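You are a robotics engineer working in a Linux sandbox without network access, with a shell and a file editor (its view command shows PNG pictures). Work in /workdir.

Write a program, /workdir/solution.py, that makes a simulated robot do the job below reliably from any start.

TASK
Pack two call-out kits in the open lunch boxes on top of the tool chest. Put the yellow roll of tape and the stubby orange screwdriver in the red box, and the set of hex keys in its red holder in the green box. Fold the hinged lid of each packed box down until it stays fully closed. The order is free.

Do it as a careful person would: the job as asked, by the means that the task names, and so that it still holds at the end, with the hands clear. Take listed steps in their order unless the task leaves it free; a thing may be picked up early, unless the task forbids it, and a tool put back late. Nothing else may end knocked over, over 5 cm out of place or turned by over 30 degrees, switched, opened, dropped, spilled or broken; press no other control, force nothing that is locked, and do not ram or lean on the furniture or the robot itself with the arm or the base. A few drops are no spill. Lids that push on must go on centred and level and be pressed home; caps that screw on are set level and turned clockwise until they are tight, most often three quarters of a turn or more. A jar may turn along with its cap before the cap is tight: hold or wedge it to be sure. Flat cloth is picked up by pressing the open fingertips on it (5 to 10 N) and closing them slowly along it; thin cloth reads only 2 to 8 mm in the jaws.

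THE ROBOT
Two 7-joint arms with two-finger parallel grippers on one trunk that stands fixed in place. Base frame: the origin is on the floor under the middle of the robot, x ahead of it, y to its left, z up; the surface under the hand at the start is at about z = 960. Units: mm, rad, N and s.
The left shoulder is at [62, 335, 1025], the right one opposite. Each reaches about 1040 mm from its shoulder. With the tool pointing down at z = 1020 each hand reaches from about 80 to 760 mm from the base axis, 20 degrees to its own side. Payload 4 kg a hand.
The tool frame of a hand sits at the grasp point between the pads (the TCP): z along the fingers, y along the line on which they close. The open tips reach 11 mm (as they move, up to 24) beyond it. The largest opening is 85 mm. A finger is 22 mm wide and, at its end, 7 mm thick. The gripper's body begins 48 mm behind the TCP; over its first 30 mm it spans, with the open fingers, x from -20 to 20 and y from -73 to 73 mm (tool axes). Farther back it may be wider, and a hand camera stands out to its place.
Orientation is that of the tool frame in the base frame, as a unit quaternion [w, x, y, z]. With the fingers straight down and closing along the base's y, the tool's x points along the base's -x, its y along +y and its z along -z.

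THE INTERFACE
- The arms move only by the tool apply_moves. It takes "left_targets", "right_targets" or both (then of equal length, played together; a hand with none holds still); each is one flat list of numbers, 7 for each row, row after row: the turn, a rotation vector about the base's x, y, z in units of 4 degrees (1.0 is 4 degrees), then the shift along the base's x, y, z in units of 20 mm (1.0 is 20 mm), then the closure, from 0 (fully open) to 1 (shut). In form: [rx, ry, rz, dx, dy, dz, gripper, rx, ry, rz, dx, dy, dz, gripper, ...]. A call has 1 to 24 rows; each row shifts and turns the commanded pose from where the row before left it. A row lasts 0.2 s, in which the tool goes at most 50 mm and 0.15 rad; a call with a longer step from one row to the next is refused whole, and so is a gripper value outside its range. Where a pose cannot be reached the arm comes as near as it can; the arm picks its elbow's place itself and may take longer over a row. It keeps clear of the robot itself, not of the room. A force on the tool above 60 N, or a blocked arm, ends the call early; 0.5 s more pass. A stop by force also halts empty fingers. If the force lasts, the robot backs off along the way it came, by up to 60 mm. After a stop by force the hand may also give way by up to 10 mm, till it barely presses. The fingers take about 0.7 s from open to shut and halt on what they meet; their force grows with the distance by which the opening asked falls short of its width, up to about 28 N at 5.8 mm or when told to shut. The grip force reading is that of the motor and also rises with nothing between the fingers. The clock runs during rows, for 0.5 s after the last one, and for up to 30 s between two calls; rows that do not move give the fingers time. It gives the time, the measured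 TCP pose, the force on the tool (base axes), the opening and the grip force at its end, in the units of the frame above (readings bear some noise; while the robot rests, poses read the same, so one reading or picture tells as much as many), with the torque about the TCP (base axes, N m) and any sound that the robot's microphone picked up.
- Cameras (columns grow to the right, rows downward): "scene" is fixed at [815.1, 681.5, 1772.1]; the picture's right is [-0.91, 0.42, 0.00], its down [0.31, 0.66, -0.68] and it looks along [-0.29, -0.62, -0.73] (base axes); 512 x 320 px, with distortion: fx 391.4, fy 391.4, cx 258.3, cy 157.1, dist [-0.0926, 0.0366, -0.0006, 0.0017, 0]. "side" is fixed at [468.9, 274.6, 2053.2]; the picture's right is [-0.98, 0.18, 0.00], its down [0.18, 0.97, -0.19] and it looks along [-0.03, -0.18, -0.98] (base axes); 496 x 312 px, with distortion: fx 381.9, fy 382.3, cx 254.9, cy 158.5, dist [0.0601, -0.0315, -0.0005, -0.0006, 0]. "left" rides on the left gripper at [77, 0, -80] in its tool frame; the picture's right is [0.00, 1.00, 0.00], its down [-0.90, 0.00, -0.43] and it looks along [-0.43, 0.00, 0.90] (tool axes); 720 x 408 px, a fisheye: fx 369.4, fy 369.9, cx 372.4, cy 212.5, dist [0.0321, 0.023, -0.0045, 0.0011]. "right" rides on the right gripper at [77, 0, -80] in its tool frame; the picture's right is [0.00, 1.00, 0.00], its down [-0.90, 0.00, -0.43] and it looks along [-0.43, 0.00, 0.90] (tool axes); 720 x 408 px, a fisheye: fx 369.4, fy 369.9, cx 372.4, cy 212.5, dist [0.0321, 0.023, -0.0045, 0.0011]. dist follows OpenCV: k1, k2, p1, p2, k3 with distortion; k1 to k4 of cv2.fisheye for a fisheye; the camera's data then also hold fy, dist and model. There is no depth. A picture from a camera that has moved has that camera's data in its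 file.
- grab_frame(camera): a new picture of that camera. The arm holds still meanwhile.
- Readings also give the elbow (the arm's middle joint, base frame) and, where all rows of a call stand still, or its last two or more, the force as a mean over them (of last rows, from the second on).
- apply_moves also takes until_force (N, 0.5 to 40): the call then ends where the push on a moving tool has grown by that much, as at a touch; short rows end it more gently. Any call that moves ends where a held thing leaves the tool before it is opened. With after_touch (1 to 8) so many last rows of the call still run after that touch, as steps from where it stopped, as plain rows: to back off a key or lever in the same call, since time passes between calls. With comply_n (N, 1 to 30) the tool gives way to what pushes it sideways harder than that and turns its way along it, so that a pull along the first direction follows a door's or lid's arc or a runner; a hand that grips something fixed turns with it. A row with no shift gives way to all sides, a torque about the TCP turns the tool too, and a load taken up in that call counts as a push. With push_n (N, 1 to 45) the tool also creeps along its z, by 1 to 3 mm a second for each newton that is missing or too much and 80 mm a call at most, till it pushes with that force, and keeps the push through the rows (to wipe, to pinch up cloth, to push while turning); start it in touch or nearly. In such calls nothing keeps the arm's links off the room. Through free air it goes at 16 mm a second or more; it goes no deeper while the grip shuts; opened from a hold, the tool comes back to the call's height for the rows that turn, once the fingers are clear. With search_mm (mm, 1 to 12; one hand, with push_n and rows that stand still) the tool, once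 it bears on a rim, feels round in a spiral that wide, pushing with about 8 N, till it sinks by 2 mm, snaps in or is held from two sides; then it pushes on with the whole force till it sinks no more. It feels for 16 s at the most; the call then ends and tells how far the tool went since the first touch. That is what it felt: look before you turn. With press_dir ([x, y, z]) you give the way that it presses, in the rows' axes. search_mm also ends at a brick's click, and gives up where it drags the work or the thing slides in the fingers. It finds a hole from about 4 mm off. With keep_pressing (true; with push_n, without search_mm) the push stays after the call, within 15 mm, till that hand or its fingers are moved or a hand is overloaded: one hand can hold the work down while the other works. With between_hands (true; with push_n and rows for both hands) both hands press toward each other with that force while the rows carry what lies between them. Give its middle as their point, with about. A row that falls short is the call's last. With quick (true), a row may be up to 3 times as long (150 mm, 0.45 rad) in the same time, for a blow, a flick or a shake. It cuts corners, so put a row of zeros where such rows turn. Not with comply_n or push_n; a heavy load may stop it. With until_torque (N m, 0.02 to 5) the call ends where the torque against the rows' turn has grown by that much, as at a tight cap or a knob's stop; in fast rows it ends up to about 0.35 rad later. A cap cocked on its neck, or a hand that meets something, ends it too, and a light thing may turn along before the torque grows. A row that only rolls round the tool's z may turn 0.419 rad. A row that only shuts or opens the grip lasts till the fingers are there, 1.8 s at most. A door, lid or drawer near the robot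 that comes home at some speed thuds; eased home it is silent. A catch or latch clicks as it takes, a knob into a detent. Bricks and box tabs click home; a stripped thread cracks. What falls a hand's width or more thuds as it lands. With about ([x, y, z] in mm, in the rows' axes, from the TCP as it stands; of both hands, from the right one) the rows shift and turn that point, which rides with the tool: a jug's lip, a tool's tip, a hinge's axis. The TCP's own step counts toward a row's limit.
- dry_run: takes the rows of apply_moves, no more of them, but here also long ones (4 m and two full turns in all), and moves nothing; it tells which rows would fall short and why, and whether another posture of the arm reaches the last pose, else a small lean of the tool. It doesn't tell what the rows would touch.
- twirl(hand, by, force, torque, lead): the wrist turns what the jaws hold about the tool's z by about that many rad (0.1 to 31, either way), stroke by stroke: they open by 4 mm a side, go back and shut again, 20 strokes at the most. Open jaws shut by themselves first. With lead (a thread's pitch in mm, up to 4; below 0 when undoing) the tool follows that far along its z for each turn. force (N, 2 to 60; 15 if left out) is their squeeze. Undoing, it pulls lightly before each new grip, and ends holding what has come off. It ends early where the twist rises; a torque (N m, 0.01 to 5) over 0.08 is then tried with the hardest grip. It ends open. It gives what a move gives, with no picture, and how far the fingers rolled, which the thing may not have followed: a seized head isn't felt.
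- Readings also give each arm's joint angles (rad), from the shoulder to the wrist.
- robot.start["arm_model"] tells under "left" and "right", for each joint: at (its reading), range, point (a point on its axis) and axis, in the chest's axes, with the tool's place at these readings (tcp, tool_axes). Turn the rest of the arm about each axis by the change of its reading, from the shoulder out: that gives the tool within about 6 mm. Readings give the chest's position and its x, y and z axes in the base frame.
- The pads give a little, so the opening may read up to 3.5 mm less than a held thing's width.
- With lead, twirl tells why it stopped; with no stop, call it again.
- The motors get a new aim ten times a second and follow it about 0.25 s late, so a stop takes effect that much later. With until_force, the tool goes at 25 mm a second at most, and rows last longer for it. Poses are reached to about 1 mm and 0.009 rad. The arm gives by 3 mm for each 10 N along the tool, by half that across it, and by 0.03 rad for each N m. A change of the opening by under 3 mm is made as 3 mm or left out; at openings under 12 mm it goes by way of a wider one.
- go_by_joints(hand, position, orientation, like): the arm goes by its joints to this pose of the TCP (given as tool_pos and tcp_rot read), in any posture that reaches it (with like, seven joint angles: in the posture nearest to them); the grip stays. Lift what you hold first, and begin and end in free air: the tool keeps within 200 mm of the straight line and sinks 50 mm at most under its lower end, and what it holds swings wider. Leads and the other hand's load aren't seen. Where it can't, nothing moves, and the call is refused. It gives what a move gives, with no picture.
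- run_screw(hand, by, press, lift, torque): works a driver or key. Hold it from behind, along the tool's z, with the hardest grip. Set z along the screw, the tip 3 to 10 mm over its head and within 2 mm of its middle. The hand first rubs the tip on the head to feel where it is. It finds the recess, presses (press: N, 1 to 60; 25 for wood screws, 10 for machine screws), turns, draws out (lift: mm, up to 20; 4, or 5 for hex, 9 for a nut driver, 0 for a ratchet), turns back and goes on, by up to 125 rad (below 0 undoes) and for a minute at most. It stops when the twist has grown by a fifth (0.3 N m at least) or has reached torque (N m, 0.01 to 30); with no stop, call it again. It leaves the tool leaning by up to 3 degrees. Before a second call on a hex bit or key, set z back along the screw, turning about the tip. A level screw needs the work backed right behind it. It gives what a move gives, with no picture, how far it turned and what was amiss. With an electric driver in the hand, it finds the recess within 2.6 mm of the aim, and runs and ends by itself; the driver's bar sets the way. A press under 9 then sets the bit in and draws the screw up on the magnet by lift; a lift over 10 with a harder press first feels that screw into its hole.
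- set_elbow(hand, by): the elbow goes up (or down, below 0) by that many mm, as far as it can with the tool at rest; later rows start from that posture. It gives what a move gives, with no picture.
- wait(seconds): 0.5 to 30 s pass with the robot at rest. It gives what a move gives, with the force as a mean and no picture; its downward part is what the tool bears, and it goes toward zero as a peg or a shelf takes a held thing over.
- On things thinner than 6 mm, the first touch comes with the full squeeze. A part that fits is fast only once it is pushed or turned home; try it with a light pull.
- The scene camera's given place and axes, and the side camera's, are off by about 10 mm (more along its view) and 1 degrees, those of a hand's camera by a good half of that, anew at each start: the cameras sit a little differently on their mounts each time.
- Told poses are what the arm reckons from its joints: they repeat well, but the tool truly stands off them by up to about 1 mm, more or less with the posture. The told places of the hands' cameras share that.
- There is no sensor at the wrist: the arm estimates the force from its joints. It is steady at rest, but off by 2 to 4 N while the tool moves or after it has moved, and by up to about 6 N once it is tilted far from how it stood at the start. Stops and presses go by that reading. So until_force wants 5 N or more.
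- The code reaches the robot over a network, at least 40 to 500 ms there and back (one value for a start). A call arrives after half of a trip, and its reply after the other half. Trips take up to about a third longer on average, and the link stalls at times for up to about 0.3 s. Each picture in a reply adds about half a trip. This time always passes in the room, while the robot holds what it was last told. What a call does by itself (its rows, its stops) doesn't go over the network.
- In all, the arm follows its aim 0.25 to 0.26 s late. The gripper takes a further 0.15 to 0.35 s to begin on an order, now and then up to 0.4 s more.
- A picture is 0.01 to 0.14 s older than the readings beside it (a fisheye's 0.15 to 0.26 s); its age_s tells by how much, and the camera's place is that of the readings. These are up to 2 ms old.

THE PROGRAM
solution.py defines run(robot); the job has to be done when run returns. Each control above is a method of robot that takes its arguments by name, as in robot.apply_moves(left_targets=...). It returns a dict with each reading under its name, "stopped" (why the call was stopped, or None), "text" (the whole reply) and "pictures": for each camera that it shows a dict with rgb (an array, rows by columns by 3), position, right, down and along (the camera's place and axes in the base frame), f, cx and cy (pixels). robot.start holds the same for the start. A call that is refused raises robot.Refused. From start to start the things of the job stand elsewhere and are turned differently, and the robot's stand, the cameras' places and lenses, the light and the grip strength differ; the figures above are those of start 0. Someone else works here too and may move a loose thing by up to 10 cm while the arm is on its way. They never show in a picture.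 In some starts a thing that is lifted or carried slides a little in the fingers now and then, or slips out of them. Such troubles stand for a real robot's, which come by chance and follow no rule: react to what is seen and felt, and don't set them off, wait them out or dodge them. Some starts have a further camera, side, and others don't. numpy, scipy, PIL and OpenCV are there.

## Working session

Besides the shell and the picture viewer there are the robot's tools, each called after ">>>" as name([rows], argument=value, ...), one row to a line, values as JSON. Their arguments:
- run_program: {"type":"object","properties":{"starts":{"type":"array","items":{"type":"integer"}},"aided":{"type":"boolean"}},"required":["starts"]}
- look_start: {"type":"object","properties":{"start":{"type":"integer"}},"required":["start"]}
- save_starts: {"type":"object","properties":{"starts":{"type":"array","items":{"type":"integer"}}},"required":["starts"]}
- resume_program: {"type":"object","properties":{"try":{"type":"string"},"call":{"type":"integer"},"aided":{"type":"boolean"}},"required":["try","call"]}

Start 0 reads:
t: 0.0
left_tool_pos: [339.5, 163.4, 1255.2]
left_tcp_rot: [0.001, -0.001, 1.0, 0.001]
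left_contact_force: [0.0, 0.0, 0.0]
left_ft_torque: [0.0, 0.0, 0.0]
left_finger_gap: 85.1
left_grip_force: 0.0
left_joint angles: [0.461, 0.086, -0.086, 1.091, 0.009, 1.965, 2.597]
left_elbow: [94.0, 318.9, 1443.9]
right_tool_pos: [364.5, -93.9, 1255.2]
right_tcp_rot: [0.0, 0.001, 1.0, 0.0]
right_contact_force: [0.0, 0.0, 0.0]
right_ft_torque: [0.0, 0.0, 0.0]
right_finger_gap: 85.1
right_grip_force: 0.0
right_joint angles: [0.616, 0.241, -0.065, 0.901, 0.017, 2.002, 2.47]
right_elbow: [145.0, -277.0, 1433.0]
chest position: [-0.0, -0.2, 1024.8]
chest axes: [[1.0, -0.0002, 0.0], [0.0002, 1.0, 0.0], [0.0, 0.0, 1.0]]
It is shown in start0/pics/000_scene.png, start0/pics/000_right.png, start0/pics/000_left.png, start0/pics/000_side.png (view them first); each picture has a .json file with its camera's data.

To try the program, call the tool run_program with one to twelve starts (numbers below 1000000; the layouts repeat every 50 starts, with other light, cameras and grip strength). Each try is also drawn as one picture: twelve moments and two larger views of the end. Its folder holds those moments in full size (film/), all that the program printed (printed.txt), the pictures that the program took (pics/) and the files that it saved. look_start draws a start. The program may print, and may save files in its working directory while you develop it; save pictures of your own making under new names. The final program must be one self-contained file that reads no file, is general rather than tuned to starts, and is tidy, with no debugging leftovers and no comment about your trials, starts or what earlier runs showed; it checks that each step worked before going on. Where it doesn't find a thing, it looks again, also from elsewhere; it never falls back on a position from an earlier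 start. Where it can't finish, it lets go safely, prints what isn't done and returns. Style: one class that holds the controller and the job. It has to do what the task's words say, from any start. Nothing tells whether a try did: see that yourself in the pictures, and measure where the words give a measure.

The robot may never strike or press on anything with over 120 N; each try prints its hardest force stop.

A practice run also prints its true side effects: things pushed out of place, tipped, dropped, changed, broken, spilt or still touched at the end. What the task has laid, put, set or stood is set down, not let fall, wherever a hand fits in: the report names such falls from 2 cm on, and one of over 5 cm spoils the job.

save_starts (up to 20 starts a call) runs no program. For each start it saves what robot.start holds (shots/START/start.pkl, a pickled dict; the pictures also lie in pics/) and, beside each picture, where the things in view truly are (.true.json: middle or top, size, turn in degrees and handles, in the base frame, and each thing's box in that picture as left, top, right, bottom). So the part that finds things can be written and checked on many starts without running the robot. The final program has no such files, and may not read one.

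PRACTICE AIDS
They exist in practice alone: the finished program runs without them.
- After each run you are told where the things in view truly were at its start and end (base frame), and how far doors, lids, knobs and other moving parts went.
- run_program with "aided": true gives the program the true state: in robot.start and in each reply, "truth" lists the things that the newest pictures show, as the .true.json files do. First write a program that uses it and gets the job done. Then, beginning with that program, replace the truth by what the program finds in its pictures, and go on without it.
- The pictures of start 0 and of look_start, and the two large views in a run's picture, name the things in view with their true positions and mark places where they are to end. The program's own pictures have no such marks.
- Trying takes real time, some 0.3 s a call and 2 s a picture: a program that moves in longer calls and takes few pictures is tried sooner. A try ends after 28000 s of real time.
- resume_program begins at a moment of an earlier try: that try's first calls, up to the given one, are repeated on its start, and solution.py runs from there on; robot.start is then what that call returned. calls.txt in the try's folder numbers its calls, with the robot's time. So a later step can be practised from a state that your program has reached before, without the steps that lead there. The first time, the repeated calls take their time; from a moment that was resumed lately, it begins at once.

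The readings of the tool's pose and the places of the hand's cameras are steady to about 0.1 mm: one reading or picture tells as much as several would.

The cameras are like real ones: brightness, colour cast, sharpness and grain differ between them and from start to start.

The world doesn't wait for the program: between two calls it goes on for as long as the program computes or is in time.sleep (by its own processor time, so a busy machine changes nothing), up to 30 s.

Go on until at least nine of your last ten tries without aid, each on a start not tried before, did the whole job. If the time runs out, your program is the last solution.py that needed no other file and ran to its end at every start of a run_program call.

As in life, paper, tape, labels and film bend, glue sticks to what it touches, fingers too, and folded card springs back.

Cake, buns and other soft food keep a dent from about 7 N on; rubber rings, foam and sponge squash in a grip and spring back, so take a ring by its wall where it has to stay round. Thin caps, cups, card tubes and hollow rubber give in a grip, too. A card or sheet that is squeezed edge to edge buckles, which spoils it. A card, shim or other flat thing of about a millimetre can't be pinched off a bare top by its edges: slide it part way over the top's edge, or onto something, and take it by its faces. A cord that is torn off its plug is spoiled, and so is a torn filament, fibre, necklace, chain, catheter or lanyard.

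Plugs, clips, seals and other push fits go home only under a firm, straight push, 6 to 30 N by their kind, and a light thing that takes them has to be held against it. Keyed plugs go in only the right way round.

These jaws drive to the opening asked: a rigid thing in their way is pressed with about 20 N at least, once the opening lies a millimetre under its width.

```bash
cd /workdir; ls -laR . | head -50; for f in start0/pics/*.json; do echo $f; cat $f; echo; done; nproc; free -g; python3 -c "import cv2, scipy, numpy; print(cv2.__version__, scipy.__version__, numpy.__version__)"; pip list 2>/dev/null
```

```text
.:
total 16
drwxr-xr-x  4 agent agent 4096 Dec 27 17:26 .
drwxr-xr-x 22 root  root  4096 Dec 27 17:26 ..
drwxr-xr-x  2 agent agent 4096 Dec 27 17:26 pics
drwxr-xr-x  3 agent agent 4096 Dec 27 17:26 start0

./pics:
total 8
drwxr-xr-x 2 agent agent 4096 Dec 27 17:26 .
drwxr-xr-x 4 agent agent 4096 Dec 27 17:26 ..

./start0:
total 12
drwxr-xr-x 3 agent agent 4096 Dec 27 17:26 .
drwxr-xr-x 4 agent agent 4096 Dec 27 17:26 ..
drwxr-xr-x 2 agent agent 4096 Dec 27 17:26 pics

./start0/pics:
total 1300
drwxr-xr-x 2 agent agent   4096 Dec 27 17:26 .
drwxr-xr-x 3 agent agent   4096 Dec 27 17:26 ..
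-rw-r--r-- 1 agent agent    264 Jan  1  1970 000_left.json
-rw-r--r-- 1 agent agent 373783 Jan  1  1970 000_left.png
-rw-r--r-- 1 agent agent    270 Jan  1  1970 000_right.json
-rw-r--r-- 1 agent agent 369108 Jan  1  1970 000_right.png
-rw-r--r-- 1 agent agent    274 Jan  1  1970 000_scene.json
-rw-r--r-- 1 agent agent 277125 Jan  1  1970 000_scene.png
-rw-r--r-- 1 agent agent    274 Jan  1  1970 000_side.json
-rw-r--r-- 1 agent agent 274865 Jan  1  1970 000_side.png
start0/pics/000_left.json
{"position": [262.8, 163.1, 1334.6], "right": [-0.0014, 1.0, 0.001], "down": [0.902, 0.0008, 0.4316], "along": [0.4316, 0.0014, -0.902], "f": 369.4, "cx": 372.4, "cy": 212.5, "fy": 369.9, "dist": [0.0321, 0.023, -0.0045, 0.0011], "model": "fisheye", "age_s": 0.25}
start0/pics/000_right.json
{"position": [287.4, -93.6, 1335.9], "right": [0.0009, 1.0, -0.0008], "down": [0.9026, -0.0005, 0.4306], "along": [0.4306, -0.0011, -0.9026], "f": 369.4, "cx": 372.4, "cy": 212.5, "fy": 369.9, "dist": [0.0321, 0.023, -0.0045, 0.0011], "model": "fisheye", "age_s": 0.181}
start0/pics/000_scene.json
{"position": [815.1, 681.5, 1772.1], "right": [-0.9075, 0.4201, 0.0], "down": [0.3063, 0.6616, -0.6845], "along": [-0.2876, -0.6211, -0.729], "f": 391.4, "cx": 258.3, "cy": 157.1, "fy": 391.4, "dist": [-0.0926, 0.0366, -0.0006, 0.0017, 0], "model": "radial", "age_s": 0.027}
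start0/pics/000_side.json
{"position": [468.9, 274.6, 2053.2], "right": [-0.9831, 0.1829, 0.0], "down": [0.1797, 0.966, -0.1861], "along": [-0.034, -0.1829, -0.9825], "f": 381.9, "cx": 254.9, "cy": 158.5, "fy": 382.3, "dist": [0.0601, -0.0315, -0.0005, -0.0006, 0], "model": "radial", "age_s": 0.041}
2
               total        used        free      shared  buff/cache   available
Mem:               3           0           3           0           0           3
Swap:              0           0           0
4.12.0 1.16.1 2.3.5
```

View /workdir/start0/pics/000_scene.png

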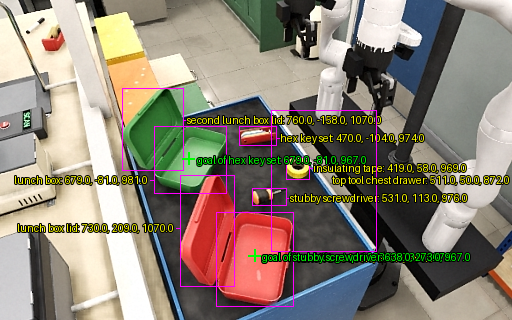

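View /workdir/start0/pics/000_right.png

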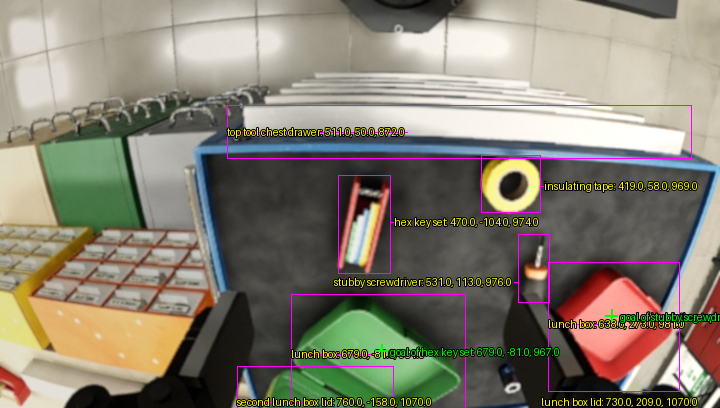

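View /workdir/start0/pics/000_left.png

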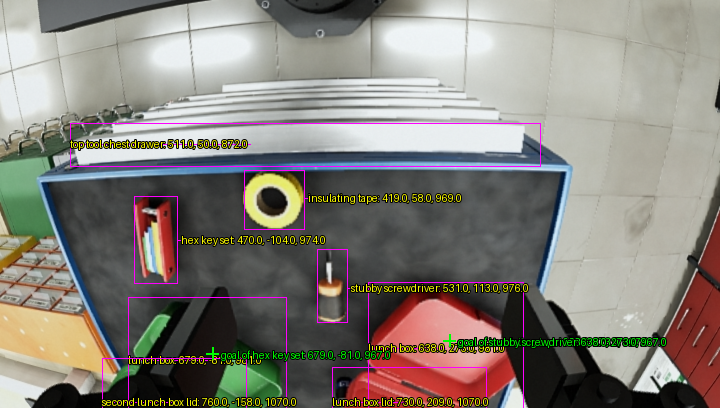

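View /workdir/start0/pics/000_side.png

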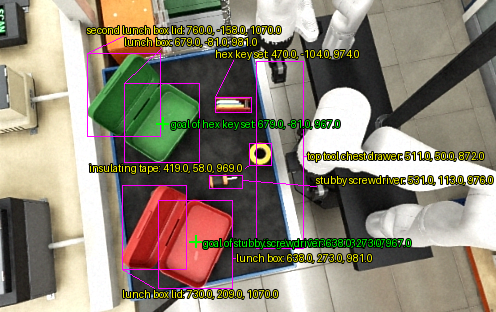

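>>> save_starts(starts=[0,1,2,3,4,5,6,7,8,9,10,11,12,13,14,15,16,17,18,19])

```text
shots/0: start.pkl, pics/000_scene.true.json, pics/000_right.true.json, pics/000_left.true.json, pics/000_side.true.json
shots/1: start.pkl, pics/000_scene.true.json, pics/000_right.true.json, pics/000_left.true.json, pics/000_side.true.json
shots/2: start.pkl, pics/000_scene.true.json, pics/000_right.true.json, pics/000_left.true.json, pics/000_side.true.json
shots/3: start.pkl, pics/000_scene.true.json, pics/000_right.true.json, pics/000_left.true.json, pics/000_side.true.json
shots/4: start.pkl, pics/000_scene.true.json, pics/000_right.true.json, pics/000_left.true.json, pics/000_side.true.json
shots/5: start.pkl, pics/000_scene.true.json, pics/000_right.true.json, pics/000_left.true.json, pics/000_side.true.json
shots/6: start.pkl, pics/000_scene.true.json, pics/000_right.true.json, pics/000_left.true.json, pics/000_side.true.json
shots/7: start.pkl, pics/000_scene.true.json, pics/000_right.true.json, pics/000_left.true.json, pics/000_side.true.json
shots/8: start.pkl, pics/000_scene.true.json, pics/000_right.true.json, pics/000_left.true.json, pics/000_side.true.json
shots/9: start.pkl, pics/000_scene.true.json, pics/000_right.true.json, pics/000_left.true.json, pics/000_side.true.json
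shots/10: start.pkl, pics/000_scene.true.json, pics/000_right.true.json, pics/000_left.true.json, pics/000_side.true.json
shots/11: start.pkl, pics/000_scene.true.json, pics/000_right.true.json, pics/000_left.true.json, pics/000_side.true.json
shots/12: start.pkl, pics/000_scene.true.json, pics/000_right.true.json, pics/000_left.true.json, pics/000_side.true.json
shots/13: start.pkl, pics/000_scene.true.json, pics/000_right.true.json, pics/000_left.true.json, pics/000_side.true.json
shots/14: start.pkl, pics/000_scene.true.json, pics/000_right.true.json, pics/000_left.true.json, pics/000_side.true.json
shots/15: start.pkl, pics/000_scene.true.json, pics/000_right.true.json, pics/000_left.true.json, pics/000_side.true.json
shots/16: start.pkl, pics/000_scene.true.json, pics/000_right.true.json, pics/000_left.true.json, pics/000_side.true.json
shots/17: start.pkl, pics/000_scene.true.json, pics/000_right.true.json, pics/000_left.true.json, pics/000_side.true.json
shots/18: start.pkl, pics/000_scene.true.json, pics/000_right.true.json, pics/000_left.true.json, pics/000_side.true.json
shots/19: start.pkl, pics/000_scene.true.json, pics/000_right.true.json, pics/000_left.true.json, pics/000_side.true.json
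```

```bash
cd /workdir; ls -R shots/0; cat shots/0/pics/000_side.true.json; echo; python3 -c "
import pickle
s=pickle.load(open('shots/0/start.pkl','rb'))
for k,v in s.items():
    if k=='pictures':
        for c,p in v.items(): print(c,{a:(b.shape if hasattr(b,'shape') and b.ndim>1 else b) for a,b in p.items()})
    else: print(k,':',v)
"
```

```text
shots/0:
pics
start.pkl

shots/0/pics:
000_left.json
000_left.png
000_left.true.json
000_right.json
000_right.png
000_right.true.json
000_scene.json
000_scene.png
000_scene.true.json
000_side.json
000_side.png
000_side.true.json
{"time_s": 0.0, "things": [{"name": "insulating tape", "centre": [419.0, 58.0, 969.0], "size": [62.0, 62.0, 19.0], "yaw": -31.0, "tilt": 0, "foot_top_z": [960.0, 979.0], "box": [249, 143, 271, 165]}, {"name": "lunch box", "centre": [638.0, 273.0, 981.0], "size": [210.0, 138.0, 43.0], "yaw": -125.0, "tilt": 0, "foot_top_z": [960.0, 1003.0], "box": [158, 200, 232, 288]}, {"name": "stubby screwdriver", "centre": [531.0, 113.0, 976.0], "size": [95.0, 36.0, 33.0], "yaw": -180.0, "tilt": 0, "foot_top_z": [960.0, 993.0], "handles": [[557.0, 113.0, 976.0]], "box": [209, 175, 242, 188]}, {"name": "lunch box lid", "centre": [730.0, 209.0, 1070.0], "handles": [[731.0, 208.0, 1141.0]], "moves": "turns", "axis": [0.57, 0.82, 0.0], "pivot": [696.0, 232.0, 1004.0], "now": 105.0, "shut_open": [0.0, 105.0], "box": [122, 185, 186, 269]}, {"name": "hex key set", "centre": [470.0, -104.0, 974.0], "size": [105.0, 36.0, 28.0], "yaw": 169.0, "tilt": 0, "foot_top_z": [960.0, 988.0], "box": [215, 97, 251, 112]}, {"name": "lunch box", "centre": [679.0, -81.0, 981.0], "size": [210.0, 138.0, 43.0], "yaw": -134.0, "tilt": 0, "foot_top_z": [960.0, 1003.0], "box": [124, 83, 199, 162]}, {"name": "second lunch box lid", "centre":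 [760.0, -158.0, 1070.0], "handles": [[761.0, -160.0, 1141.0]], "moves": "turns", "axis": [0.69, 0.72, 0.0], "pivot": [730.0, -130.0, 1004.0], "now": 105.0, "shut_open": [0.0, 105.0], "box": [87, 53, 160, 136]}, {"name": "top tool chest drawer", "centre": [511.0, 50.0, 872.0], "handles": [[348.0, 50.0, 912.0]], "moves": "slides", "axis": [-1.0, 0.0, 0.0], "now": 0.0, "shut_open": [0.0, 375.0], "box": [256, 61, 303, 248]}]}
stopped : None
text : t: 0.0
left_tool_pos: [339.5, 163.4, 1255.2]
left_tcp_rot: [0.001, -0.001, 1.0, 0.001]
left_contact_force: [0.0, 0.0, 0.0]
left_ft_torque: [0.0, 0.0, 0.0]
left_finger_gap: 85.1
left_grip_force: 0.0
left_joint angles: [0.461, 0.086, -0.086, 1.091, 0.009, 1.965, 2.597]
left_elbow: [94.0, 318.9, 1443.9]
right_tool_pos: [364.5, -93.9, 1255.2]
right_tcp_rot: [0.0, 0.001, 1.0, 0.0]
right_contact_force: [0.0, 0.0, 0.0]
right_ft_torque: [0.0, 0.0, 0.0]
right_finger_gap: 85.1
right_grip_force: 0.0
right_joint angles: [0.616, 0.241, -0.065, 0.901, 0.017, 2.002, 2.47]
right_elbow: [145.0, -277.0, 1433.0]
chest position: [-0.0, -0.2, 1024.8]
chest axes: [[1.0, -0.0002, 0.0], [0.0002, 1.0, 0.0], [0.0, 0.0, 1.0]]
t : 0.0
left_tool_pos : [339.5, 163.4, 1255.2]
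left_tcp_rot : [0.001, -0.001, 1.0, 0.001]
left_contact_force : [0.0, 0.0, 0.0]
left_ft_torque : [0.0, 0.0, 0.0]
left_finger_gap : 85.1
left_grip_force : 0.0
left_joint angles : [0.461, 0.086, -0.086, 1.091, 0.009, 1.965, 2.597]
left_elbow : [94.0, 318.9, 1443.9]
right_tool_pos : [364.5, -93.9, 1255.2]
right_tcp_rot : [0.0, 0.001, 1.0, 0.0]
right_contact_force : [0.0, 0.0, 0.0]
right_ft_torque : [0.0, 0.0, 0.0]
right_finger_gap : 85.1
right_grip_force : 0.0
right_joint angles : [0.616, 0.241, -0.065, 0.901, 0.017, 2.002, 2.47]
right_elbow : [145.0, -277.0, 1433.0]
chest position : [-0.0, -0.2, 1024.8]
chest axes : [[1.0, -0.0002, 0.0], [0.0002, 1.0, 0.0], [0.0, 0.0, 1.0]]
scene {'position': array([ 815.1,  681.5, 1772.1]), 'right': array([-0.9075,  0.4201,  0.    ]), 'down': array([ 0.3063,  0.6616, -0.6845]), 'along': array([-0.2876, -0.6211, -0.729 ]), 'f': 391.4, 'cx': 258.3, 'cy': 157.1, 'fy': 391.4, 'dist': array([-0.0926,  0.0366, -0.0006,  0.0017,  0.    ]), 'model': 'radial', 'age_s': 0.027, 'rgb': (320, 512, 3)}
right {'position': array([ 287.4,  -93.6, 1335.9]), 'right': array([ 9.e-04,  1.e+00, -8.e-04]), 'down': array([ 9.026e-01, -5.000e-04,  4.306e-01]), 'along': array([ 0.4306, -0.0011, -0.9026]), 'f': 369.4, 'cx': 372.4, 'cy': 212.5, 'fy': 369.9, 'dist': array([ 0.0321,  0.023 , -0.0045,  0.0011]), 'model': 'fisheye', 'age_s': 0.181, 'rgb': (408, 720, 3)}
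left {'position': array([ 262.8,  163.1, 1334.6]), 'right': array([-0.0014,  1.    ,  0.001 ]), 'down': array([9.020e-01, 8.000e-04, 4.316e-01]), 'along': array([ 0.4316,  0.0014, -0.902 ]), 'f': 369.4, 'cx': 372.4, 'cy': 212.5, 'fy': 369.9, 'dist': array([ 0.0321,  0.023 , -0.0045,  0.0011]), 'model': 'fisheye', 'age_s': 0.25, 'rgb': (408, 720, 3)}
side {'position': array([ 468.9,  274.6, 2053.2]), 'right': array([-0.9831,  0.1829,  0.    ]), 'down': array([ 0.1797,  0.966 , -0.1861]), 'along': array([-0.034 , -0.1829, -0.9825]), 'f': 381.9, 'cx': 254.9, 'cy': 158.5, 'fy': 382.3, 'dist': array([ 0.0601, -0.0315, -0.0005, -0.0006,  0.    ]), 'model': 'radial', 'age_s': 0.041, 'rgb': (312, 496, 3)}
arm_model : {'left': {'at': [0.46112, 0.0857, -0.08587, 1.09118, 0.00942, 1.96472, 2.59705], 'range': [[-3.05433, 3.05433], [-2.19911, 2.19911], [-3.05433, 3.05433], [0.03491, 2.53073], [-3.05433, 3.05433], [-2.04204, 2.04204], [-3.05433, 3.05433]], 'point': [[60.0, 330.0, -128.4], [62.4, 334.8, 0.0], [81.4, 332.5, 209.6], [94.2, 319.0, 419.3], [255.6, 214.1, 499.3], [339.2, 163.3, 540.0], [339.3, 163.4, 372.6]], 'axis': [[0.0, 0.0, -1.0], [0.4449, 0.8956, 0.0], [0.0767, -0.0381, 0.9963], [0.5197, 0.8543, -0.0073], [0.7903, -0.4775, 0.384], [0.5167, 0.8562, 0.0013], [0.0009, 0.001, -1.0]], 'slides': [False, False, False, False, False, False, False], 'tcp': [339.4, 163.5, 230.5], 'tool_axes': [[-1.0, -0.0017, -0.0009], [-0.0017, 1.0, 0.001], [0.0009, 0.001, -1.0]]}, 'right': {'at': [0.61558, 0.24138, -0.06388, 0.89972, 0.01693, 2.00119, 2.47034], 'range': [[-3.05433, 3.05433], [-2.19911, 2.19911], [-3.05433, 3.05433], [0.03491, 2.53073], [-3.05433, 3.05433], [-2.04204, 2.04204], [-3.05433, 3.05433]], 'point': [[60.0, -330.0, -128.4], [63.1, -334.4, 0.0], [107.8, -310.6, 204.3],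 [144.9, -276.6, 408.7], [289.3, -153.8, 495.7], [364.6, -93.9, 539.8], [364.5, -93.8, 372.4]], 'axis': [[0.0, 0.0, 1.0], [-0.5775, 0.8164, 0.0], [-0.1951, -0.138, -0.971], [-0.6269, 0.7789, 0.0153], [-0.712, -0.5649, -0.417], [-0.6215, 0.7834, -0.0001], [0.0002, 0.0002, 1.0]], 'slides': [False, False, False, False, False, False, False], 'tcp': [364.5, -93.8, 230.3], 'tool_axes': [[-1.0, 0.0007, 0.0002], [0.0007, 1.0, -0.0002], [-0.0002, -0.0002, -1.0]]}}
```

>>> save_starts(starts=[20,21,22,23,24,25,26,27,28,29,30,31,32,33,34])

```text
shots/20: start.pkl, pics/000_scene.true.json, pics/000_right.true.json, pics/000_left.true.json, pics/000_side.true.json
shots/21: start.pkl, pics/000_scene.true.json, pics/000_right.true.json, pics/000_left.true.json, pics/000_side.true.json
shots/22: start.pkl, pics/000_scene.true.json, pics/000_right.true.json, pics/000_left.true.json, pics/000_side.true.json
shots/23: start.pkl, pics/000_scene.true.json, pics/000_right.true.json, pics/000_left.true.json, pics/000_side.true.json
shots/24: start.pkl, pics/000_scene.true.json, pics/000_right.true.json, pics/000_left.true.json, pics/000_side.true.json
shots/25: start.pkl, pics/000_scene.true.json, pics/000_right.true.json, pics/000_left.true.json, pics/000_side.true.json
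shots/26: start.pkl, pics/000_scene.true.json, pics/000_right.true.json, pics/000_left.true.json, pics/000_side.true.json
shots/27: start.pkl, pics/000_scene.true.json, pics/000_right.true.json, pics/000_left.true.json, pics/000_side.true.json
shots/28: start.pkl, pics/000_scene.true.json, pics/000_right.true.json, pics/000_left.true.json, pics/000_side.true.json
shots/29: start.pkl, pics/000_scene.true.json, pics/000_right.true.json, pics/000_left.true.json, pics/000_side.true.json
shots/30: start.pkl, pics/000_scene.true.json, pics/000_right.true.json, pics/000_left.true.json, pics/000_side.true.json
shots/31: start.pkl, pics/000_scene.true.json, pics/000_right.true.json, pics/000_left.true.json, pics/000_side.true.json
shots/32: start.pkl, pics/000_scene.true.json, pics/000_right.true.json, pics/000_left.true.json, pics/000_side.true.json
shots/33: start.pkl, pics/000_scene.true.json, pics/000_right.true.json, pics/000_left.true.json, pics/000_side.true.json
shots/34: start.pkl, pics/000_scene.true.json, pics/000_right.true.json, pics/000_left.true.json, pics/000_side.true.json
```

```bash
cd /workdir; mkdir -p dev; cat > dev/list.py <<'E'
import pickle,json,glob,sys
import numpy as np
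for i in range(int(sys.argv[1]),int(sys.argv[2])):
    s=pickle.load(open(f'shots/{i}/start.pkl','rb'))
    th={}
    for f in glob.glob(f'shots/{i}/pics/*.true.json'):
        for t in json.load(open(f))['things']:
            th[(t['name'],tuple(t['centre']))]=t
    print('==',i,list(s['pictures']),s['left_tool_pos'],s['right_tool_pos'],s['chest position'], s['left_tcp_rot'], s['right_tcp_rot'])
    for k,t in sorted(th.items()):
        print('   ',t['name'],t['centre'],t.get('size',''),t.get('yaw',''),t.get('tilt',''),t.get('foot_top_z',''),t.get('handles',''),t.get('axis',''),t.get('pivot',''),t.get('now',''),t.get('shut_open',''))
E
python3 dev/list.py 0 20
```

```text
== 0 ['scene', 'right', 'left', 'side'] [339.5, 163.4, 1255.2] [364.5, -93.9, 1255.2] [-0.0, -0.2, 1024.8] [0.001, -0.001, 1.0, 0.001] [0.0, 0.001, 1.0, 0.0]
    hex key set [470.0, -104.0, 974.0] [105.0, 36.0, 28.0] 169.0 0 [960.0, 988.0]     
    insulating tape [419.0, 58.0, 969.0] [62.0, 62.0, 19.0] -31.0 0 [960.0, 979.0]     
    lunch box [638.0, 273.0, 981.0] [210.0, 138.0, 43.0] -125.0 0 [960.0, 1003.0]     
    lunch box [679.0, -81.0, 981.0] [210.0, 138.0, 43.0] -134.0 0 [960.0, 1003.0]     
    lunch box lid [730.0, 209.0, 1070.0]     [[731.0, 208.0, 1141.0]] [0.57, 0.82, 0.0] [696.0, 232.0, 1004.0] 105.0 [0.0, 105.0]
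    second lunch box lid [760.0, -158.0, 1070.0]     [[761.0, -160.0, 1141.0]] [0.69, 0.72, 0.0] [730.0, -130.0, 1004.0] 105.0 [0.0, 105.0]
    stubby screwdriver [531.0, 113.0, 976.0] [95.0, 36.0, 33.0] -180.0 0 [960.0, 993.0] [[557.0, 113.0, 976.0]]    
    top tool chest drawer [511.0, 50.0, 872.0]     [[348.0, 50.0, 912.0]] [-1.0, 0.0, 0.0]  0.0 [0.0, 375.0]
== 1 ['scene', 'right', 'left', 'side'] [354.6, 125.5, 1255.3] [337.9, -165.3, 1255.1] [-0.0, 0.1, 1024.9] [0.0, 0.0, 1.0, 0.0] [0.0, 0.0, 1.0, 0.0]
    hex key set [418.0, -265.0, 974.0] [105.0, 36.0, 28.0] 105.0 0 [960.0, 988.0]     
    insulating tape [432.0, 142.0, 969.0] [62.0, 62.0, 19.0] 9.0 0 [960.0, 979.0]     
    lunch box [587.0, -210.0, 981.0] [210.0, 138.0, 43.0] 80.0 0 [960.0, 1003.0]     
    lunch box [666.0, 235.0, 981.0] [210.0, 138.0, 43.0] 172.0 0 [960.0, 1003.0]     
    lunch box lid [650.0, 124.0, 1070.0]     [[650.0, 122.0, 1141.0]] [0.99, -0.14, 0.0] [656.0, 165.0, 1004.0] 105.0 [0.0, 105.0]
    second lunch box lid [477.0, -190.0, 1070.0]     [[475.0, -190.0, 1141.0]] [-0.18, -0.98, 0.0] [517.0, -198.0, 1004.0] 105.0 [0.0, 105.0]
    stubby screwdriver [430.0, 1.0, 976.0] [95.0, 36.0, 33.0] -114.0 0 [960.0, 993.0] [[440.0, 25.0, 976.0]]    
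    top tool chest drawer [461.0, 0.0, 872.0]     [[298.0, 0.0, 912.0]] [-1.0, 0.0, 0.0]  0.0 [0.0, 375.0]
== 2 ['scene', 'right', 'left', 'side'] [348.2, 142.5, 1254.9] [349.1, -140.0, 1255.3] [-0.1, 0.1, 1024.7] [0.0, 0.0, 1.0, 0.0] [0.0, 0.0, 1.0, 0.0]
    hex key set [478.0, -139.0, 974.0] [105.0, 36.0, 28.0] -86.0 0 [960.0, 988.0]     
    insulating tape [581.0, 297.0, 969.0] [62.0, 62.0, 19.0] 73.0 0 [960.0, 979.0]     
    lunch box [753.0, -123.0, 981.0] [210.0, 138.0, 43.0] 180.0 0 [960.0, 1003.0]     
    lunch box [775.0, 134.0, 981.0] [210.0, 138.0, 43.0] -7.0 0 [960.0, 1003.0]     
    lunch box lid [789.0, 245.0, 1070.0]     [[789.0, 247.0, 1141.0]] [-0.99, 0.12, 0.0] [784.0, 204.0, 1004.0] 105.0 [0.0, 105.0]
    second lunch box lid [752.0, -235.0, 1070.0]     [[752.0, -237.0, 1141.0]] [1.0, -0.01, 0.0] [753.0, -194.0, 1004.0] 105.0 [0.0, 105.0]
    stubby screwdriver [575.0, -46.0, 976.0] [95.0, 36.0, 33.0] 88.0 0 [960.0, 993.0] [[574.0, -72.0, 976.0]]    
    top tool chest drawer [561.0, 50.0, 872.0]     [[398.0, 50.0, 912.0]] [-1.0, 0.0, 0.0]  0.0 [0.0, 375.0]
== 3 ['scene', 'right', 'left', 'side'] [327.3, 555.5, 1254.9] [329.1, -182.9, 1255.6] [-0.1, 0.1, 1024.6] [0.0, 0.0, 1.0, 0.0] [0.001, 0.0, 1.0, 0.001]
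    hex key set [515.0, -225.0, 974.0] [105.0, 36.0, 28.0] 145.0 0 [960.0, 988.0]     
    insulating tape [732.0, 241.0, 969.0] [62.0, 62.0, 19.0] 30.0 0 [960.0, 979.0]     
    lunch box [758.0, 61.0, 981.0] [210.0, 138.0, 43.0] -3.0 0 [960.0, 1003.0]     
    lunch box [774.0, -191.0, 981.0] [210.0, 138.0, 43.0] 153.0 0 [960.0, 1003.0]     
    lunch box lid [764.0, 173.0, 1070.0]     [[764.0, 174.0, 1141.0]] [-1.0, 0.05, 0.0] [762.0, 132.0, 1004.0] 105.0 [0.0, 105.0]
    second lunch box lid [722.0, -290.0, 1070.0]     [[721.0, -292.0, 1141.0]] [0.89, -0.46, 0.0] [741.0, -254.0, 1004.0] 105.0 [0.0, 105.0]
    stubby screwdriver [580.0, -41.0, 976.0] [95.0, 36.0, 33.0] -138.0 0 [960.0, 993.0] [[599.0, -24.0, 976.0]]    
== 4 ['scene', 'right', 'left', 'side'] [339.4, 162.5, 1255.3] [331.4, -177.5, 1276.7] [0.1, 0.1, 1024.8] [0.0, 0.0, 1.0, 0.0] [0.0, 0.0, 1.0, -0.001]
    hex key set [450.0, -231.0, 974.0] [105.0, 36.0, 28.0] 70.0 0 [960.0, 988.0]     
    insulating tape [449.0, -19.0, 969.0] [62.0, 62.0, 19.0] 43.0 0 [960.0, 979.0]     
    lunch box [495.0, 229.0, 981.0] [210.0, 138.0, 43.0] 4.0 0 [960.0, 1003.0]     
    lunch box [623.0, -229.0, 981.0] [210.0, 138.0, 43.0] -29.0 0 [960.0, 1003.0]     
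    lunch box lid [486.0, 340.0, 1070.0]     [[486.0, 342.0, 1141.0]] [-1.0, -0.08, 0.0] [489.0, 300.0, 1004.0] 105.0 [0.0, 105.0]
    second lunch box lid [677.0, -131.0, 1070.0]     [[678.0, -130.0, 1141.0]] [-0.87, 0.49, 0.0] [657.0, -167.0, 1004.0] 105.0 [0.0, 105.0]
    stubby screwdriver [663.0, -54.0, 976.0] [95.0, 36.0, 33.0] 14.0 0 [960.0, 993.0] [[638.0, -61.0, 976.0]]    
== 5 ['scene', 'right', 'left', 'side'] [355.0, 125.3, 1255.4] [359.1, -112.0, 1255.2] [-0.1, 0.0, 1024.7] [0.0, 0.0, 1.0, 0.0] [0.0, 0.0, 1.0, 0.0]
    hex key set [494.0, 9.0, 974.0] [105.0, 36.0, 28.0] -142.0 0 [960.0, 988.0]     
    insulating tape [426.0, 221.0, 969.0] [62.0, 62.0, 19.0] -168.0 0 [960.0, 979.0]     
    lunch box [649.0, 192.0, 981.0] [210.0, 138.0, 43.0] 73.0 0 [960.0, 1003.0]     
    lunch box [651.0, -224.0, 981.0] [210.0, 138.0, 43.0] -32.0 0 [960.0, 1003.0]     
    lunch box lid [542.0, 225.0, 1070.0]     [[540.0, 225.0, 1141.0]] [-0.29, -0.96, 0.0] [581.0, 213.0, 1004.0] 105.0 [0.0, 105.0]
    second lunch box lid [711.0, -130.0, 1070.0]     [[712.0, -128.0, 1141.0]] [-0.85, 0.53, 0.0] [689.0, -164.0, 1004.0] 105.0 [0.0, 105.0]
    stubby screwdriver [632.0, -66.0, 976.0] [95.0, 36.0, 33.0] 6.0 0 [960.0, 993.0] [[606.0, -69.0, 976.0]]    
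    top tool chest drawer [511.0, 0.0, 872.0]     [[348.0, 0.0, 912.0]] [-1.0, 0.0, 0.0]  0.0 [0.0, 375.0]
== 6 ['scene', 'right', 'left', 'side'] [365.2, 89.9, 1255.7] [329.7, -181.2, 1255.1] [-0.1, -0.0, 1024.7] [0.001, 0.001, 1.0, -0.001] [0.0, -0.001, 1.0, 0.0]
    hex key set [534.0, -82.0, 974.0] [105.0, 36.0, 28.0] 179.0 0 [960.0, 988.0]     
    insulating tape [440.0, -204.0, 969.0] [62.0, 62.0, 19.0] 92.0 0 [960.0, 979.0]     
    lunch box [643.0, -313.0, 981.0] [210.0, 138.0, 43.0] -179.0 0 [960.0, 1003.0]     
    lunch box [696.0, 142.0, 981.0] [210.0, 138.0, 43.0] -162.0 0 [960.0, 1003.0]     
    lunch box lid [731.0, 36.0, 1070.0]     [[732.0, 34.0, 1141.0]] [0.95, 0.31, 0.0] [718.0, 74.0, 1004.0] 105.0 [0.0, 105.0]
    second lunch box lid [644.0, -425.0, 1070.0]     [[644.0, -427.0, 1141.0]] [1.0, 0.01, 0.0] [644.0, -384.0, 1004.0] 105.0 [0.0, 105.0]
    stubby screwdriver [574.0, -136.0, 976.0] [95.0, 36.0, 33.0] 2.0 0 [960.0, 993.0] [[548.0, -137.0, 976.0]]    
    top tool chest drawer [511.0, -50.0, 872.0]     [[348.0, -50.0, 912.0]] [-1.0, 0.0, 0.0]  0.0 [0.0, 375.0]
== 7 ['scene', 'right', 'left', 'side'] [342.1, 156.3, 1255.4] [340.4, -158.3, 1255.9] [-0.1, 0.0, 1024.7] [0.0, 0.0, 1.0, 0.0] [0.001, -0.001, 1.0, 0.002]
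    hex key set [698.0, -85.0, 974.0] [105.0, 36.0, 28.0] 4.0 0 [960.0, 988.0]     
    insulating tape [480.0, 84.0, 969.0] [62.0, 62.0, 19.0] -47.0 0 [960.0, 979.0]     
    lunch box [564.0, 235.0, 981.0] [210.0, 138.0, 43.0] 176.0 0 [960.0, 1003.0]     
    lunch box [612.0, -253.0, 981.0] [210.0, 138.0, 43.0] 12.0 0 [960.0, 1003.0]     
    lunch box lid [555.0, 123.0, 1070.0]     [[555.0, 121.0, 1141.0]] [1.0, -0.08, 0.0] [559.0, 164.0, 1004.0] 105.0 [0.0, 105.0]
    second lunch box lid [589.0, -144.0, 1070.0]     [[589.0, -142.0, 1141.0]] [-0.98, -0.2, 0.0] [598.0, -184.0, 1004.0] 105.0 [0.0, 105.0]
    stubby screwdriver [572.0, -20.0, 976.0] [95.0, 36.0, 33.0] -9.0 0 [960.0, 993.0] [[546.0, -16.0, 976.0]]    
== 8 ['scene', 'right', 'left', 'side'] [335.5, 170.6, 1254.6] [353.0, -131.3, 1255.6] [-0.1, -0.1, 1024.8] [-0.002, -0.001, 1.0, 0.002] [0.0, 0.003, 1.0, 0.001]
    hex key set [502.0, -210.0, 974.0] [105.0, 36.0, 28.0] -145.0 0 [960.0, 988.0]     
    insulating tape [444.0, 97.0, 969.0] [62.0, 62.0, 19.0] 169.0 0 [960.0, 979.0]     
    lunch box [671.0, 280.0, 981.0] [210.0, 138.0, 43.0] 157.0 0 [960.0, 1003.0]     
    lunch box [721.0, -147.0, 981.0] [210.0, 138.0, 43.0] -1.0 0 [960.0, 1003.0]     
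    lunch box lid [627.0, 177.0, 1070.0]     [[626.0, 175.0, 1141.0]] [0.92, -0.39, 0.0] [643.0, 215.0, 1004.0] 105.0 [0.0, 105.0]
    second lunch box lid [724.0, -35.0, 1070.0]     [[724.0, -33.0, 1141.0]] [-1.0, 0.02, 0.0] [723.0, -76.0, 1004.0] 105.0 [0.0, 105.0]
    stubby screwdriver [680.0, 18.0, 976.0] [95.0, 36.0, 33.0] -163.0 0 [960.0, 993.0] [[705.0, 26.0, 976.0]]    
    top tool chest drawer [511.0, 50.0, 872.0]     [[348.0, 50.0, 912.0]] [-1.0, 0.0, 0.0]  0.0 [0.0, 375.0]
== 9 ['scene', 'right', 'left', 'side'] [344.7, 150.5, 1255.4] [343.7, -153.7, 1255.6] [0.0, -0.1, 1024.8] [0.0, 0.0, 1.0, 0.0] [0.0, 0.002, 1.0, 0.0]
    hex key set [504.0, -124.0, 974.0] [105.0, 36.0, 28.0] 113.0 0 [960.0, 988.0]     
    insulating tape [526.0, 184.0, 969.0] [62.0, 62.0, 19.0] 66.0 0 [960.0, 979.0]     
    lunch box [736.0, -196.0, 981.0] [210.0, 138.0, 43.0] 121.0 0 [960.0, 1003.0]     
    lunch box [774.0, 216.0, 981.0] [210.0, 138.0, 43.0] -6.0 0 [960.0, 1003.0]     
    lunch box lid [786.0, 327.0, 1070.0]     [[786.0, 329.0, 1141.0]] [-0.99, 0.11, 0.0] [782.0, 286.0, 1004.0] 105.0 [0.0, 105.0]
    second lunch box lid [640.0, -254.0, 1070.0]     [[638.0, -255.0, 1141.0]] [0.51, -0.86, 0.0] [675.0, -233.0, 1004.0] 105.0 [0.0, 105.0]
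    stubby screwdriver [765.0, -7.0, 976.0] [95.0, 36.0, 33.0] 159.0 0 [960.0, 993.0] [[789.0, -16.0, 976.0]]    
== 10 ['scene', 'right', 'left', 'side'] [349.7, 139.2, 1255.2] [341.8, -157.5, 1255.2] [0.0, 0.1, 1024.8] [0.0, 0.0, 1.0, 0.0] [0.0, 0.0, 1.0, 0.0]
    hex key set [524.0, -253.0, 974.0] [105.0, 36.0, 28.0] -56.0 0 [960.0, 988.0]     
    insulating tape [490.0, 201.0, 969.0] [62.0, 62.0, 19.0] -99.0 0 [960.0, 979.0]     
    lunch box [665.0, -233.0, 981.0] [210.0, 138.0, 43.0] -90.0 0 [960.0, 1003.0]     
    lunch box [690.0, 164.0, 981.0] [210.0, 138.0, 43.0] -24.0 0 [960.0, 1003.0]     
    lunch box lid [735.0, 266.0, 1070.0]     [[735.0, 268.0, 1141.0]] [-0.92, 0.4, 0.0] [718.0, 229.0, 1004.0] 105.0 [0.0, 105.0]
    second lunch box lid [777.0, -234.0, 1070.0]     [[779.0, -234.0, 1141.0]] [0.01, 1.0, 0.0] [736.0, -234.0, 1004.0] 105.0 [0.0, 105.0]
    stubby screwdriver [484.0, 0.0, 976.0] [95.0, 36.0, 33.0] -106.0 0 [960.0, 993.0] [[491.0, 25.0, 976.0]]    
== 11 ['scene', 'right', 'left', 'side'] [336.5, 168.7, 1255.6] [349.2, -139.8, 1255.7] [-0.1, -0.1, 1024.7] [0.001, 0.0, 1.0, 0.0] [0.0, 0.001, 1.0, 0.0]
    hex key set [453.0, -146.0, 974.0] [105.0, 36.0, 28.0] -88.0 0 [960.0, 988.0]     
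    insulating tape [443.0, 179.0, 969.0] [62.0, 62.0, 19.0] 107.0 0 [960.0, 979.0]     
    lunch box [663.0, -229.0, 981.0] [210.0, 138.0, 43.0] 28.0 0 [960.0, 1003.0]     
    lunch box [726.0, 240.0, 981.0] [210.0, 138.0, 43.0] 8.0 0 [960.0, 1003.0]     
    lunch box lid [711.0, 351.0, 1070.0]     [[711.0, 353.0, 1141.0]] [-0.99, -0.13, 0.0] [717.0, 310.0, 1004.0] 105.0 [0.0, 105.0]
    second lunch box lid [610.0, -130.0, 1070.0]     [[609.0, -129.0, 1141.0]] [-0.88, -0.47, 0.0] [630.0, -167.0, 1004.0] 105.0 [0.0, 105.0]
    stubby screwdriver [463.0, 25.0, 976.0] [95.0, 36.0, 33.0] 140.0 0 [960.0, 993.0] [[483.0, 8.0, 976.0]]    
    top tool chest drawer [511.0, 0.0, 872.0]     [[348.0, 0.0, 912.0]] [-1.0, 0.0, 0.0]  0.0 [0.0, 375.0]
== 12 ['scene', 'right', 'left', 'side'] [340.9, 158.7, 1278.6] [357.4, -117.9, 1255.6] [-0.1, -0.1, 1024.8] [0.001, 0.0, 1.0, -0.001] [0.001, 0.0, 1.0, 0.001]
    hex key set [478.0, -166.0, 974.0] [105.0, 36.0, 28.0] -142.0 0 [960.0, 988.0]     
    insulating tape [497.0, 259.0, 969.0] [62.0, 62.0, 19.0] 3.0 0 [960.0, 979.0]     
    lunch box [657.0, -139.0, 981.0] [210.0, 138.0, 43.0] 119.0 0 [960.0, 1003.0]     
    lunch box [679.0, 235.0, 981.0] [210.0, 138.0, 43.0] 161.0 0 [960.0, 1003.0]     
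    lunch box lid [642.0, 129.0, 1070.0]     [[641.0, 128.0, 1141.0]] [0.94, -0.33, 0.0] [655.0, 168.0, 1004.0] 105.0 [0.0, 105.0]
    second lunch box lid [559.0, -194.0, 1070.0]     [[558.0, -195.0, 1141.0]] [0.49, -0.87, 0.0] [595.0, -174.0, 1004.0] 105.0 [0.0, 105.0]
    stubby screwdriver [491.0, 74.0, 976.0] [95.0, 36.0, 33.0] -20.0 0 [960.0, 993.0] [[467.0, 83.0, 976.0]]    
    top tool chest drawer [511.0, 0.0, 872.0]     [[348.0, 0.0, 912.0]] [-1.0, 0.0, 0.0]  0.0 [0.0, 375.0]
== 13 ['scene', 'right', 'left', 'side'] [315.6, 204.6, 1255.0] [360.3, -107.1, 1254.9] [-0.0, -0.0, 1024.6] [0.0, 0.0, 1.0, 0.0] [0.0, -0.001, 1.0, 0.0]
    hex key set [429.0, 44.0, 974.0] [105.0, 36.0, 28.0] 84.0 0 [960.0, 988.0]     
    insulating tape [401.0, 185.0, 969.0] [62.0, 62.0, 19.0] -166.0 0 [960.0, 979.0]     
    lunch box [539.0, -152.0, 981.0] [210.0, 138.0, 43.0] 167.0 0 [960.0, 1003.0]     
    lunch box [680.0, 260.0, 981.0] [210.0, 138.0, 43.0] -105.0 0 [960.0, 1003.0]     
    lunch box lid [788.0, 231.0, 1070.0]     [[790.0, 231.0, 1141.0]] [0.26, 0.97, 0.0] [749.0, 242.0, 1004.0] 105.0 [0.0, 105.0]
    second lunch box lid [513.0, -261.0, 1070.0]     [[513.0, -263.0, 1141.0]] [0.97, -0.23, 0.0] [523.0, -221.0, 1004.0] 105.0 [0.0, 105.0]
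    stubby screwdriver [481.0, 193.0, 976.0] [95.0, 36.0, 33.0] 89.0 0 [960.0, 993.0] [[481.0, 167.0, 976.0]]    
    top tool chest drawer [461.0, 50.0, 872.0]     [[298.0, 50.0, 912.0]] [-1.0, 0.0, 0.0]  0.0 [0.0, 375.0]
== 14 ['scene', 'right', 'left', 'side'] [364.0, 94.0, 1255.7] [350.7, -137.0, 1255.5] [-0.0, -0.1, 1024.7] [0.0, 0.0, 1.0, -0.001] [0.001, 0.001, 1.0, 0.0]
    hex key set [432.0, -37.0, 974.0] [105.0, 36.0, 28.0] -122.0 0 [960.0, 988.0]     
    insulating tape [454.0, 101.0, 969.0] [62.0, 62.0, 19.0] -77.0 0 [960.0, 979.0]     
    lunch box [661.0, -290.0, 981.0] [210.0, 138.0, 43.0] 156.0 0 [960.0, 1003.0]     
    lunch box [722.0, 154.0, 981.0] [210.0, 138.0, 43.0] -74.0 0 [960.0, 1003.0]     
    lunch box lid [830.0, 185.0, 1070.0]     [[831.0, 185.0, 1141.0]] [-0.28, 0.96, 0.0] [790.0, 173.0, 1004.0] 105.0 [0.0, 105.0]
    second lunch box lid [615.0, -392.0, 1070.0]     [[614.0, -394.0, 1141.0]] [0.91, -0.41, 0.0] [632.0, -355.0, 1004.0] 105.0 [0.0, 105.0]
    stubby screwdriver [481.0, -179.0, 976.0] [95.0, 36.0, 33.0] -65.0 0 [960.0, 993.0] [[470.0, -156.0, 976.0]]    
    top tool chest drawer [511.0, -50.0, 872.0]     [[348.0, -50.0, 912.0]] [-1.0, 0.0, 0.0]  0.0 [0.0, 375.0]
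== 15 ['scene', 'right', 'left', 'side'] [341.4, 158.0, 1255.1] [344.2, -150.6, 1255.0] [0.0, 0.1, 1024.8] [0.0, 0.0, 1.0, 0.0] [-0.001, 0.0, 1.0, 0.001]
    hex key set [468.0, -260.0, 974.0] [105.0, 36.0, 28.0] 167.0 0 [960.0, 988.0]     
    insulating tape [437.0, -80.0, 969.0] [62.0, 62.0, 19.0] 39.0 0 [960.0, 979.0]     
    lunch box [678.0, 189.0, 981.0] [210.0, 138.0, 43.0] 103.0 0 [960.0, 1003.0]     
    lunch box [712.0, -261.0, 981.0] [210.0, 138.0, 43.0] 5.0 0 [960.0, 1003.0]     
    lunch box lid [569.0, 163.0, 1070.0]     [[567.0, 163.0, 1141.0]] [0.23, -0.97, 0.0] [609.0, 172.0, 1004.0] 105.0 [0.0, 105.0]
    second lunch box lid [703.0, -150.0, 1070.0]     [[702.0, -148.0, 1141.0]] [-1.0, -0.08, 0.0] [706.0, -191.0, 1004.0] 105.0 [0.0, 105.0]
    stubby screwdriver [481.0, 47.0, 976.0] [95.0, 36.0, 33.0] -41.0 0 [960.0, 993.0] [[461.0, 64.0, 976.0]]    
    top tool chest drawer [511.0, 0.0, 872.0]     [[348.0, 0.0, 912.0]] [-1.0, 0.0, 0.0]  0.0 [0.0, 375.0]
== 16 ['scene', 'right', 'left', 'side'] [351.2, 135.7, 1255.3] [345.7, -148.5, 1255.6] [-0.0, 0.0, 1024.8] [0.0, 0.0, 1.0, 0.0] [0.0, 0.0, 1.0, 0.0]
    hex key set [527.0, -169.0, 974.0] [105.0, 36.0, 28.0] 44.0 0 [960.0, 988.0]     
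    insulating tape [431.0, 147.0, 969.0] [62.0, 62.0, 19.0] -82.0 0 [960.0, 979.0]     
    lunch box [592.0, 192.0, 981.0] [210.0, 138.0, 43.0] 81.0 0 [960.0, 1003.0]     
    lunch box [695.0, -128.0, 981.0] [210.0, 138.0, 43.0] -102.0 0 [960.0, 1003.0]     
    lunch box lid [482.0, 210.0, 1070.0]     [[480.0, 210.0, 1141.0]] [-0.16, -0.99, 0.0] [522.0, 203.0, 1004.0] 105.0 [0.0, 105.0]
    second lunch box lid [804.0, -151.0, 1070.0]     [[806.0, -151.0, 1141.0]] [0.2, 0.98, 0.0] [764.0, -142.0, 1004.0] 105.0 [0.0, 105.0]
    stubby screwdriver [474.0, -79.0, 976.0] [95.0, 36.0, 33.0] 14.0 0 [960.0, 993.0] [[449.0, -85.0, 976.0]]    
    top tool chest drawer [511.0, 50.0, 872.0]     [[348.0, 50.0, 912.0]] [-1.0, 0.0, 0.0]  0.0 [0.0, 375.0]
== 17 ['scene', 'right', 'left', 'side'] [359.2, 112.5, 1255.3] [331.4, -177.6, 1255.8] [0.1, -0.0, 1024.6] [0.0, 0.0, 1.0, 0.0] [0.001, 0.0, 1.0, 0.0]
    hex key set [430.0, -227.0, 974.0] [105.0, 36.0, 28.0] 84.0 0 [960.0, 988.0]     
    insulating tape [459.0, 285.0, 969.0] [62.0, 62.0, 19.0] -37.0 0 [960.0, 979.0]     
    lunch box [577.0, -217.0, 981.0] [210.0, 138.0, 43.0] 0.0 0 [960.0, 1003.0]     
    lunch box [684.0, 124.0, 981.0] [210.0, 138.0, 43.0] -117.0 0 [960.0, 1003.0]     
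    lunch box lid [784.0, 73.0, 1070.0]     [[786.0, 72.0, 1141.0]] [0.46, 0.89, 0.0] [747.0, 91.0, 1004.0] 105.0 [0.0, 105.0]
    second lunch box lid [578.0, -105.0, 1070.0]     [[578.0, -103.0, 1141.0]] [-1.0, 0.01, 0.0] [577.0, -146.0, 1004.0] 105.0 [0.0, 105.0]
    stubby screwdriver [390.0, -41.0, 976.0] [95.0, 36.0, 33.0] -16.0 0 [960.0, 993.0] [[365.0, -34.0, 976.0]]    
    top tool chest drawer [461.0, 0.0, 872.0]     [[298.0, 0.0, 912.0]] [-1.0, 0.0, 0.0]  0.0 [0.0, 375.0]
== 18 ['scene', 'right', 'left', 'side'] [339.5, 161.9, 1255.2] [344.6, -150.5, 1255.2] [-0.0, 0.2, 1024.8] [0.001, 0.001, 1.0, 0.0] [0.0, -0.001, 1.0, 0.0]
    hex key set [396.0, -97.0, 974.0] [105.0, 36.0, 28.0] -103.0 0 [960.0, 988.0]     
    insulating tape [372.0, 143.0, 969.0] [62.0, 62.0, 19.0] 57.0 0 [960.0, 979.0]     
    lunch box [553.0, -213.0, 981.0] [210.0, 138.0, 43.0] 117.0 0 [960.0, 1003.0]     
    lunch box [650.0, 201.0, 981.0] [210.0, 138.0, 43.0] -82.0 0 [960.0, 1003.0]     
    lunch box lid [761.0, 216.0, 1070.0]     [[763.0, 216.0, 1141.0]] [-0.13, 0.99, 0.0] [720.0, 210.0, 1004.0] 105.0 [0.0, 105.0]
    second lunch box lid [453.0, -263.0, 1070.0]     [[451.0, -264.0, 1141.0]] [0.45, -0.89, 0.0] [490.0, -245.0, 1004.0] 105.0 [0.0, 105.0]
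    stubby screwdriver [561.0, -10.0, 976.0] [95.0, 36.0, 33.0] 109.0 0 [960.0, 993.0] [[570.0, -35.0, 976.0]]    
    top tool chest drawer [461.0, 0.0, 872.0]     [[298.0, 0.0, 912.0]] [-1.0, 0.0, 0.0]  0.0 [0.0, 375.0]
== 19 ['scene', 'right', 'left', 'side'] [313.7, 206.9, 1255.4] [367.2, -82.4, 1255.9] [-0.1, 0.2, 1024.9] [0.0, 0.0, 1.0, 0.0] [0.001, 0.0, 1.0, 0.001]
    hex key set [573.0, -41.0, 974.0] [105.0, 36.0, 28.0] 96.0 0 [960.0, 988.0]     
    insulating tape [469.0, 257.0, 969.0] [62.0, 62.0, 19.0] 114.0 0 [960.0, 979.0]     
    lunch box [683.0, 236.0, 981.0] [210.0, 138.0, 43.0] 128.0 0 [960.0, 1003.0]     
    lunch box [770.0, -145.0, 981.0] [210.0, 138.0, 43.0] 50.0 0 [960.0, 1003.0]     
    lunch box lid [595.0, 167.0, 1070.0]     [[594.0, 165.0, 1141.0]] [0.62, -0.78, 0.0] [627.0, 192.0, 1004.0] 105.0 [0.0, 105.0]
    second lunch box lid [684.0, -73.0, 1070.0]     [[683.0, -72.0, 1141.0]] [-0.64, -0.76, 0.0] [716.0, -99.0, 1004.0] 105.0 [0.0, 105.0]
    stubby screwdriver [491.0, 146.0, 976.0] [95.0, 36.0, 33.0] 22.0 0 [960.0, 993.0] [[467.0, 136.0, 976.0]]    
    top tool chest drawer [561.0, 50.0, 872.0]     [[398.0, 50.0, 912.0]] [-1.0, 0.0, 0.0]  0.0 [0.0, 375.0]
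```

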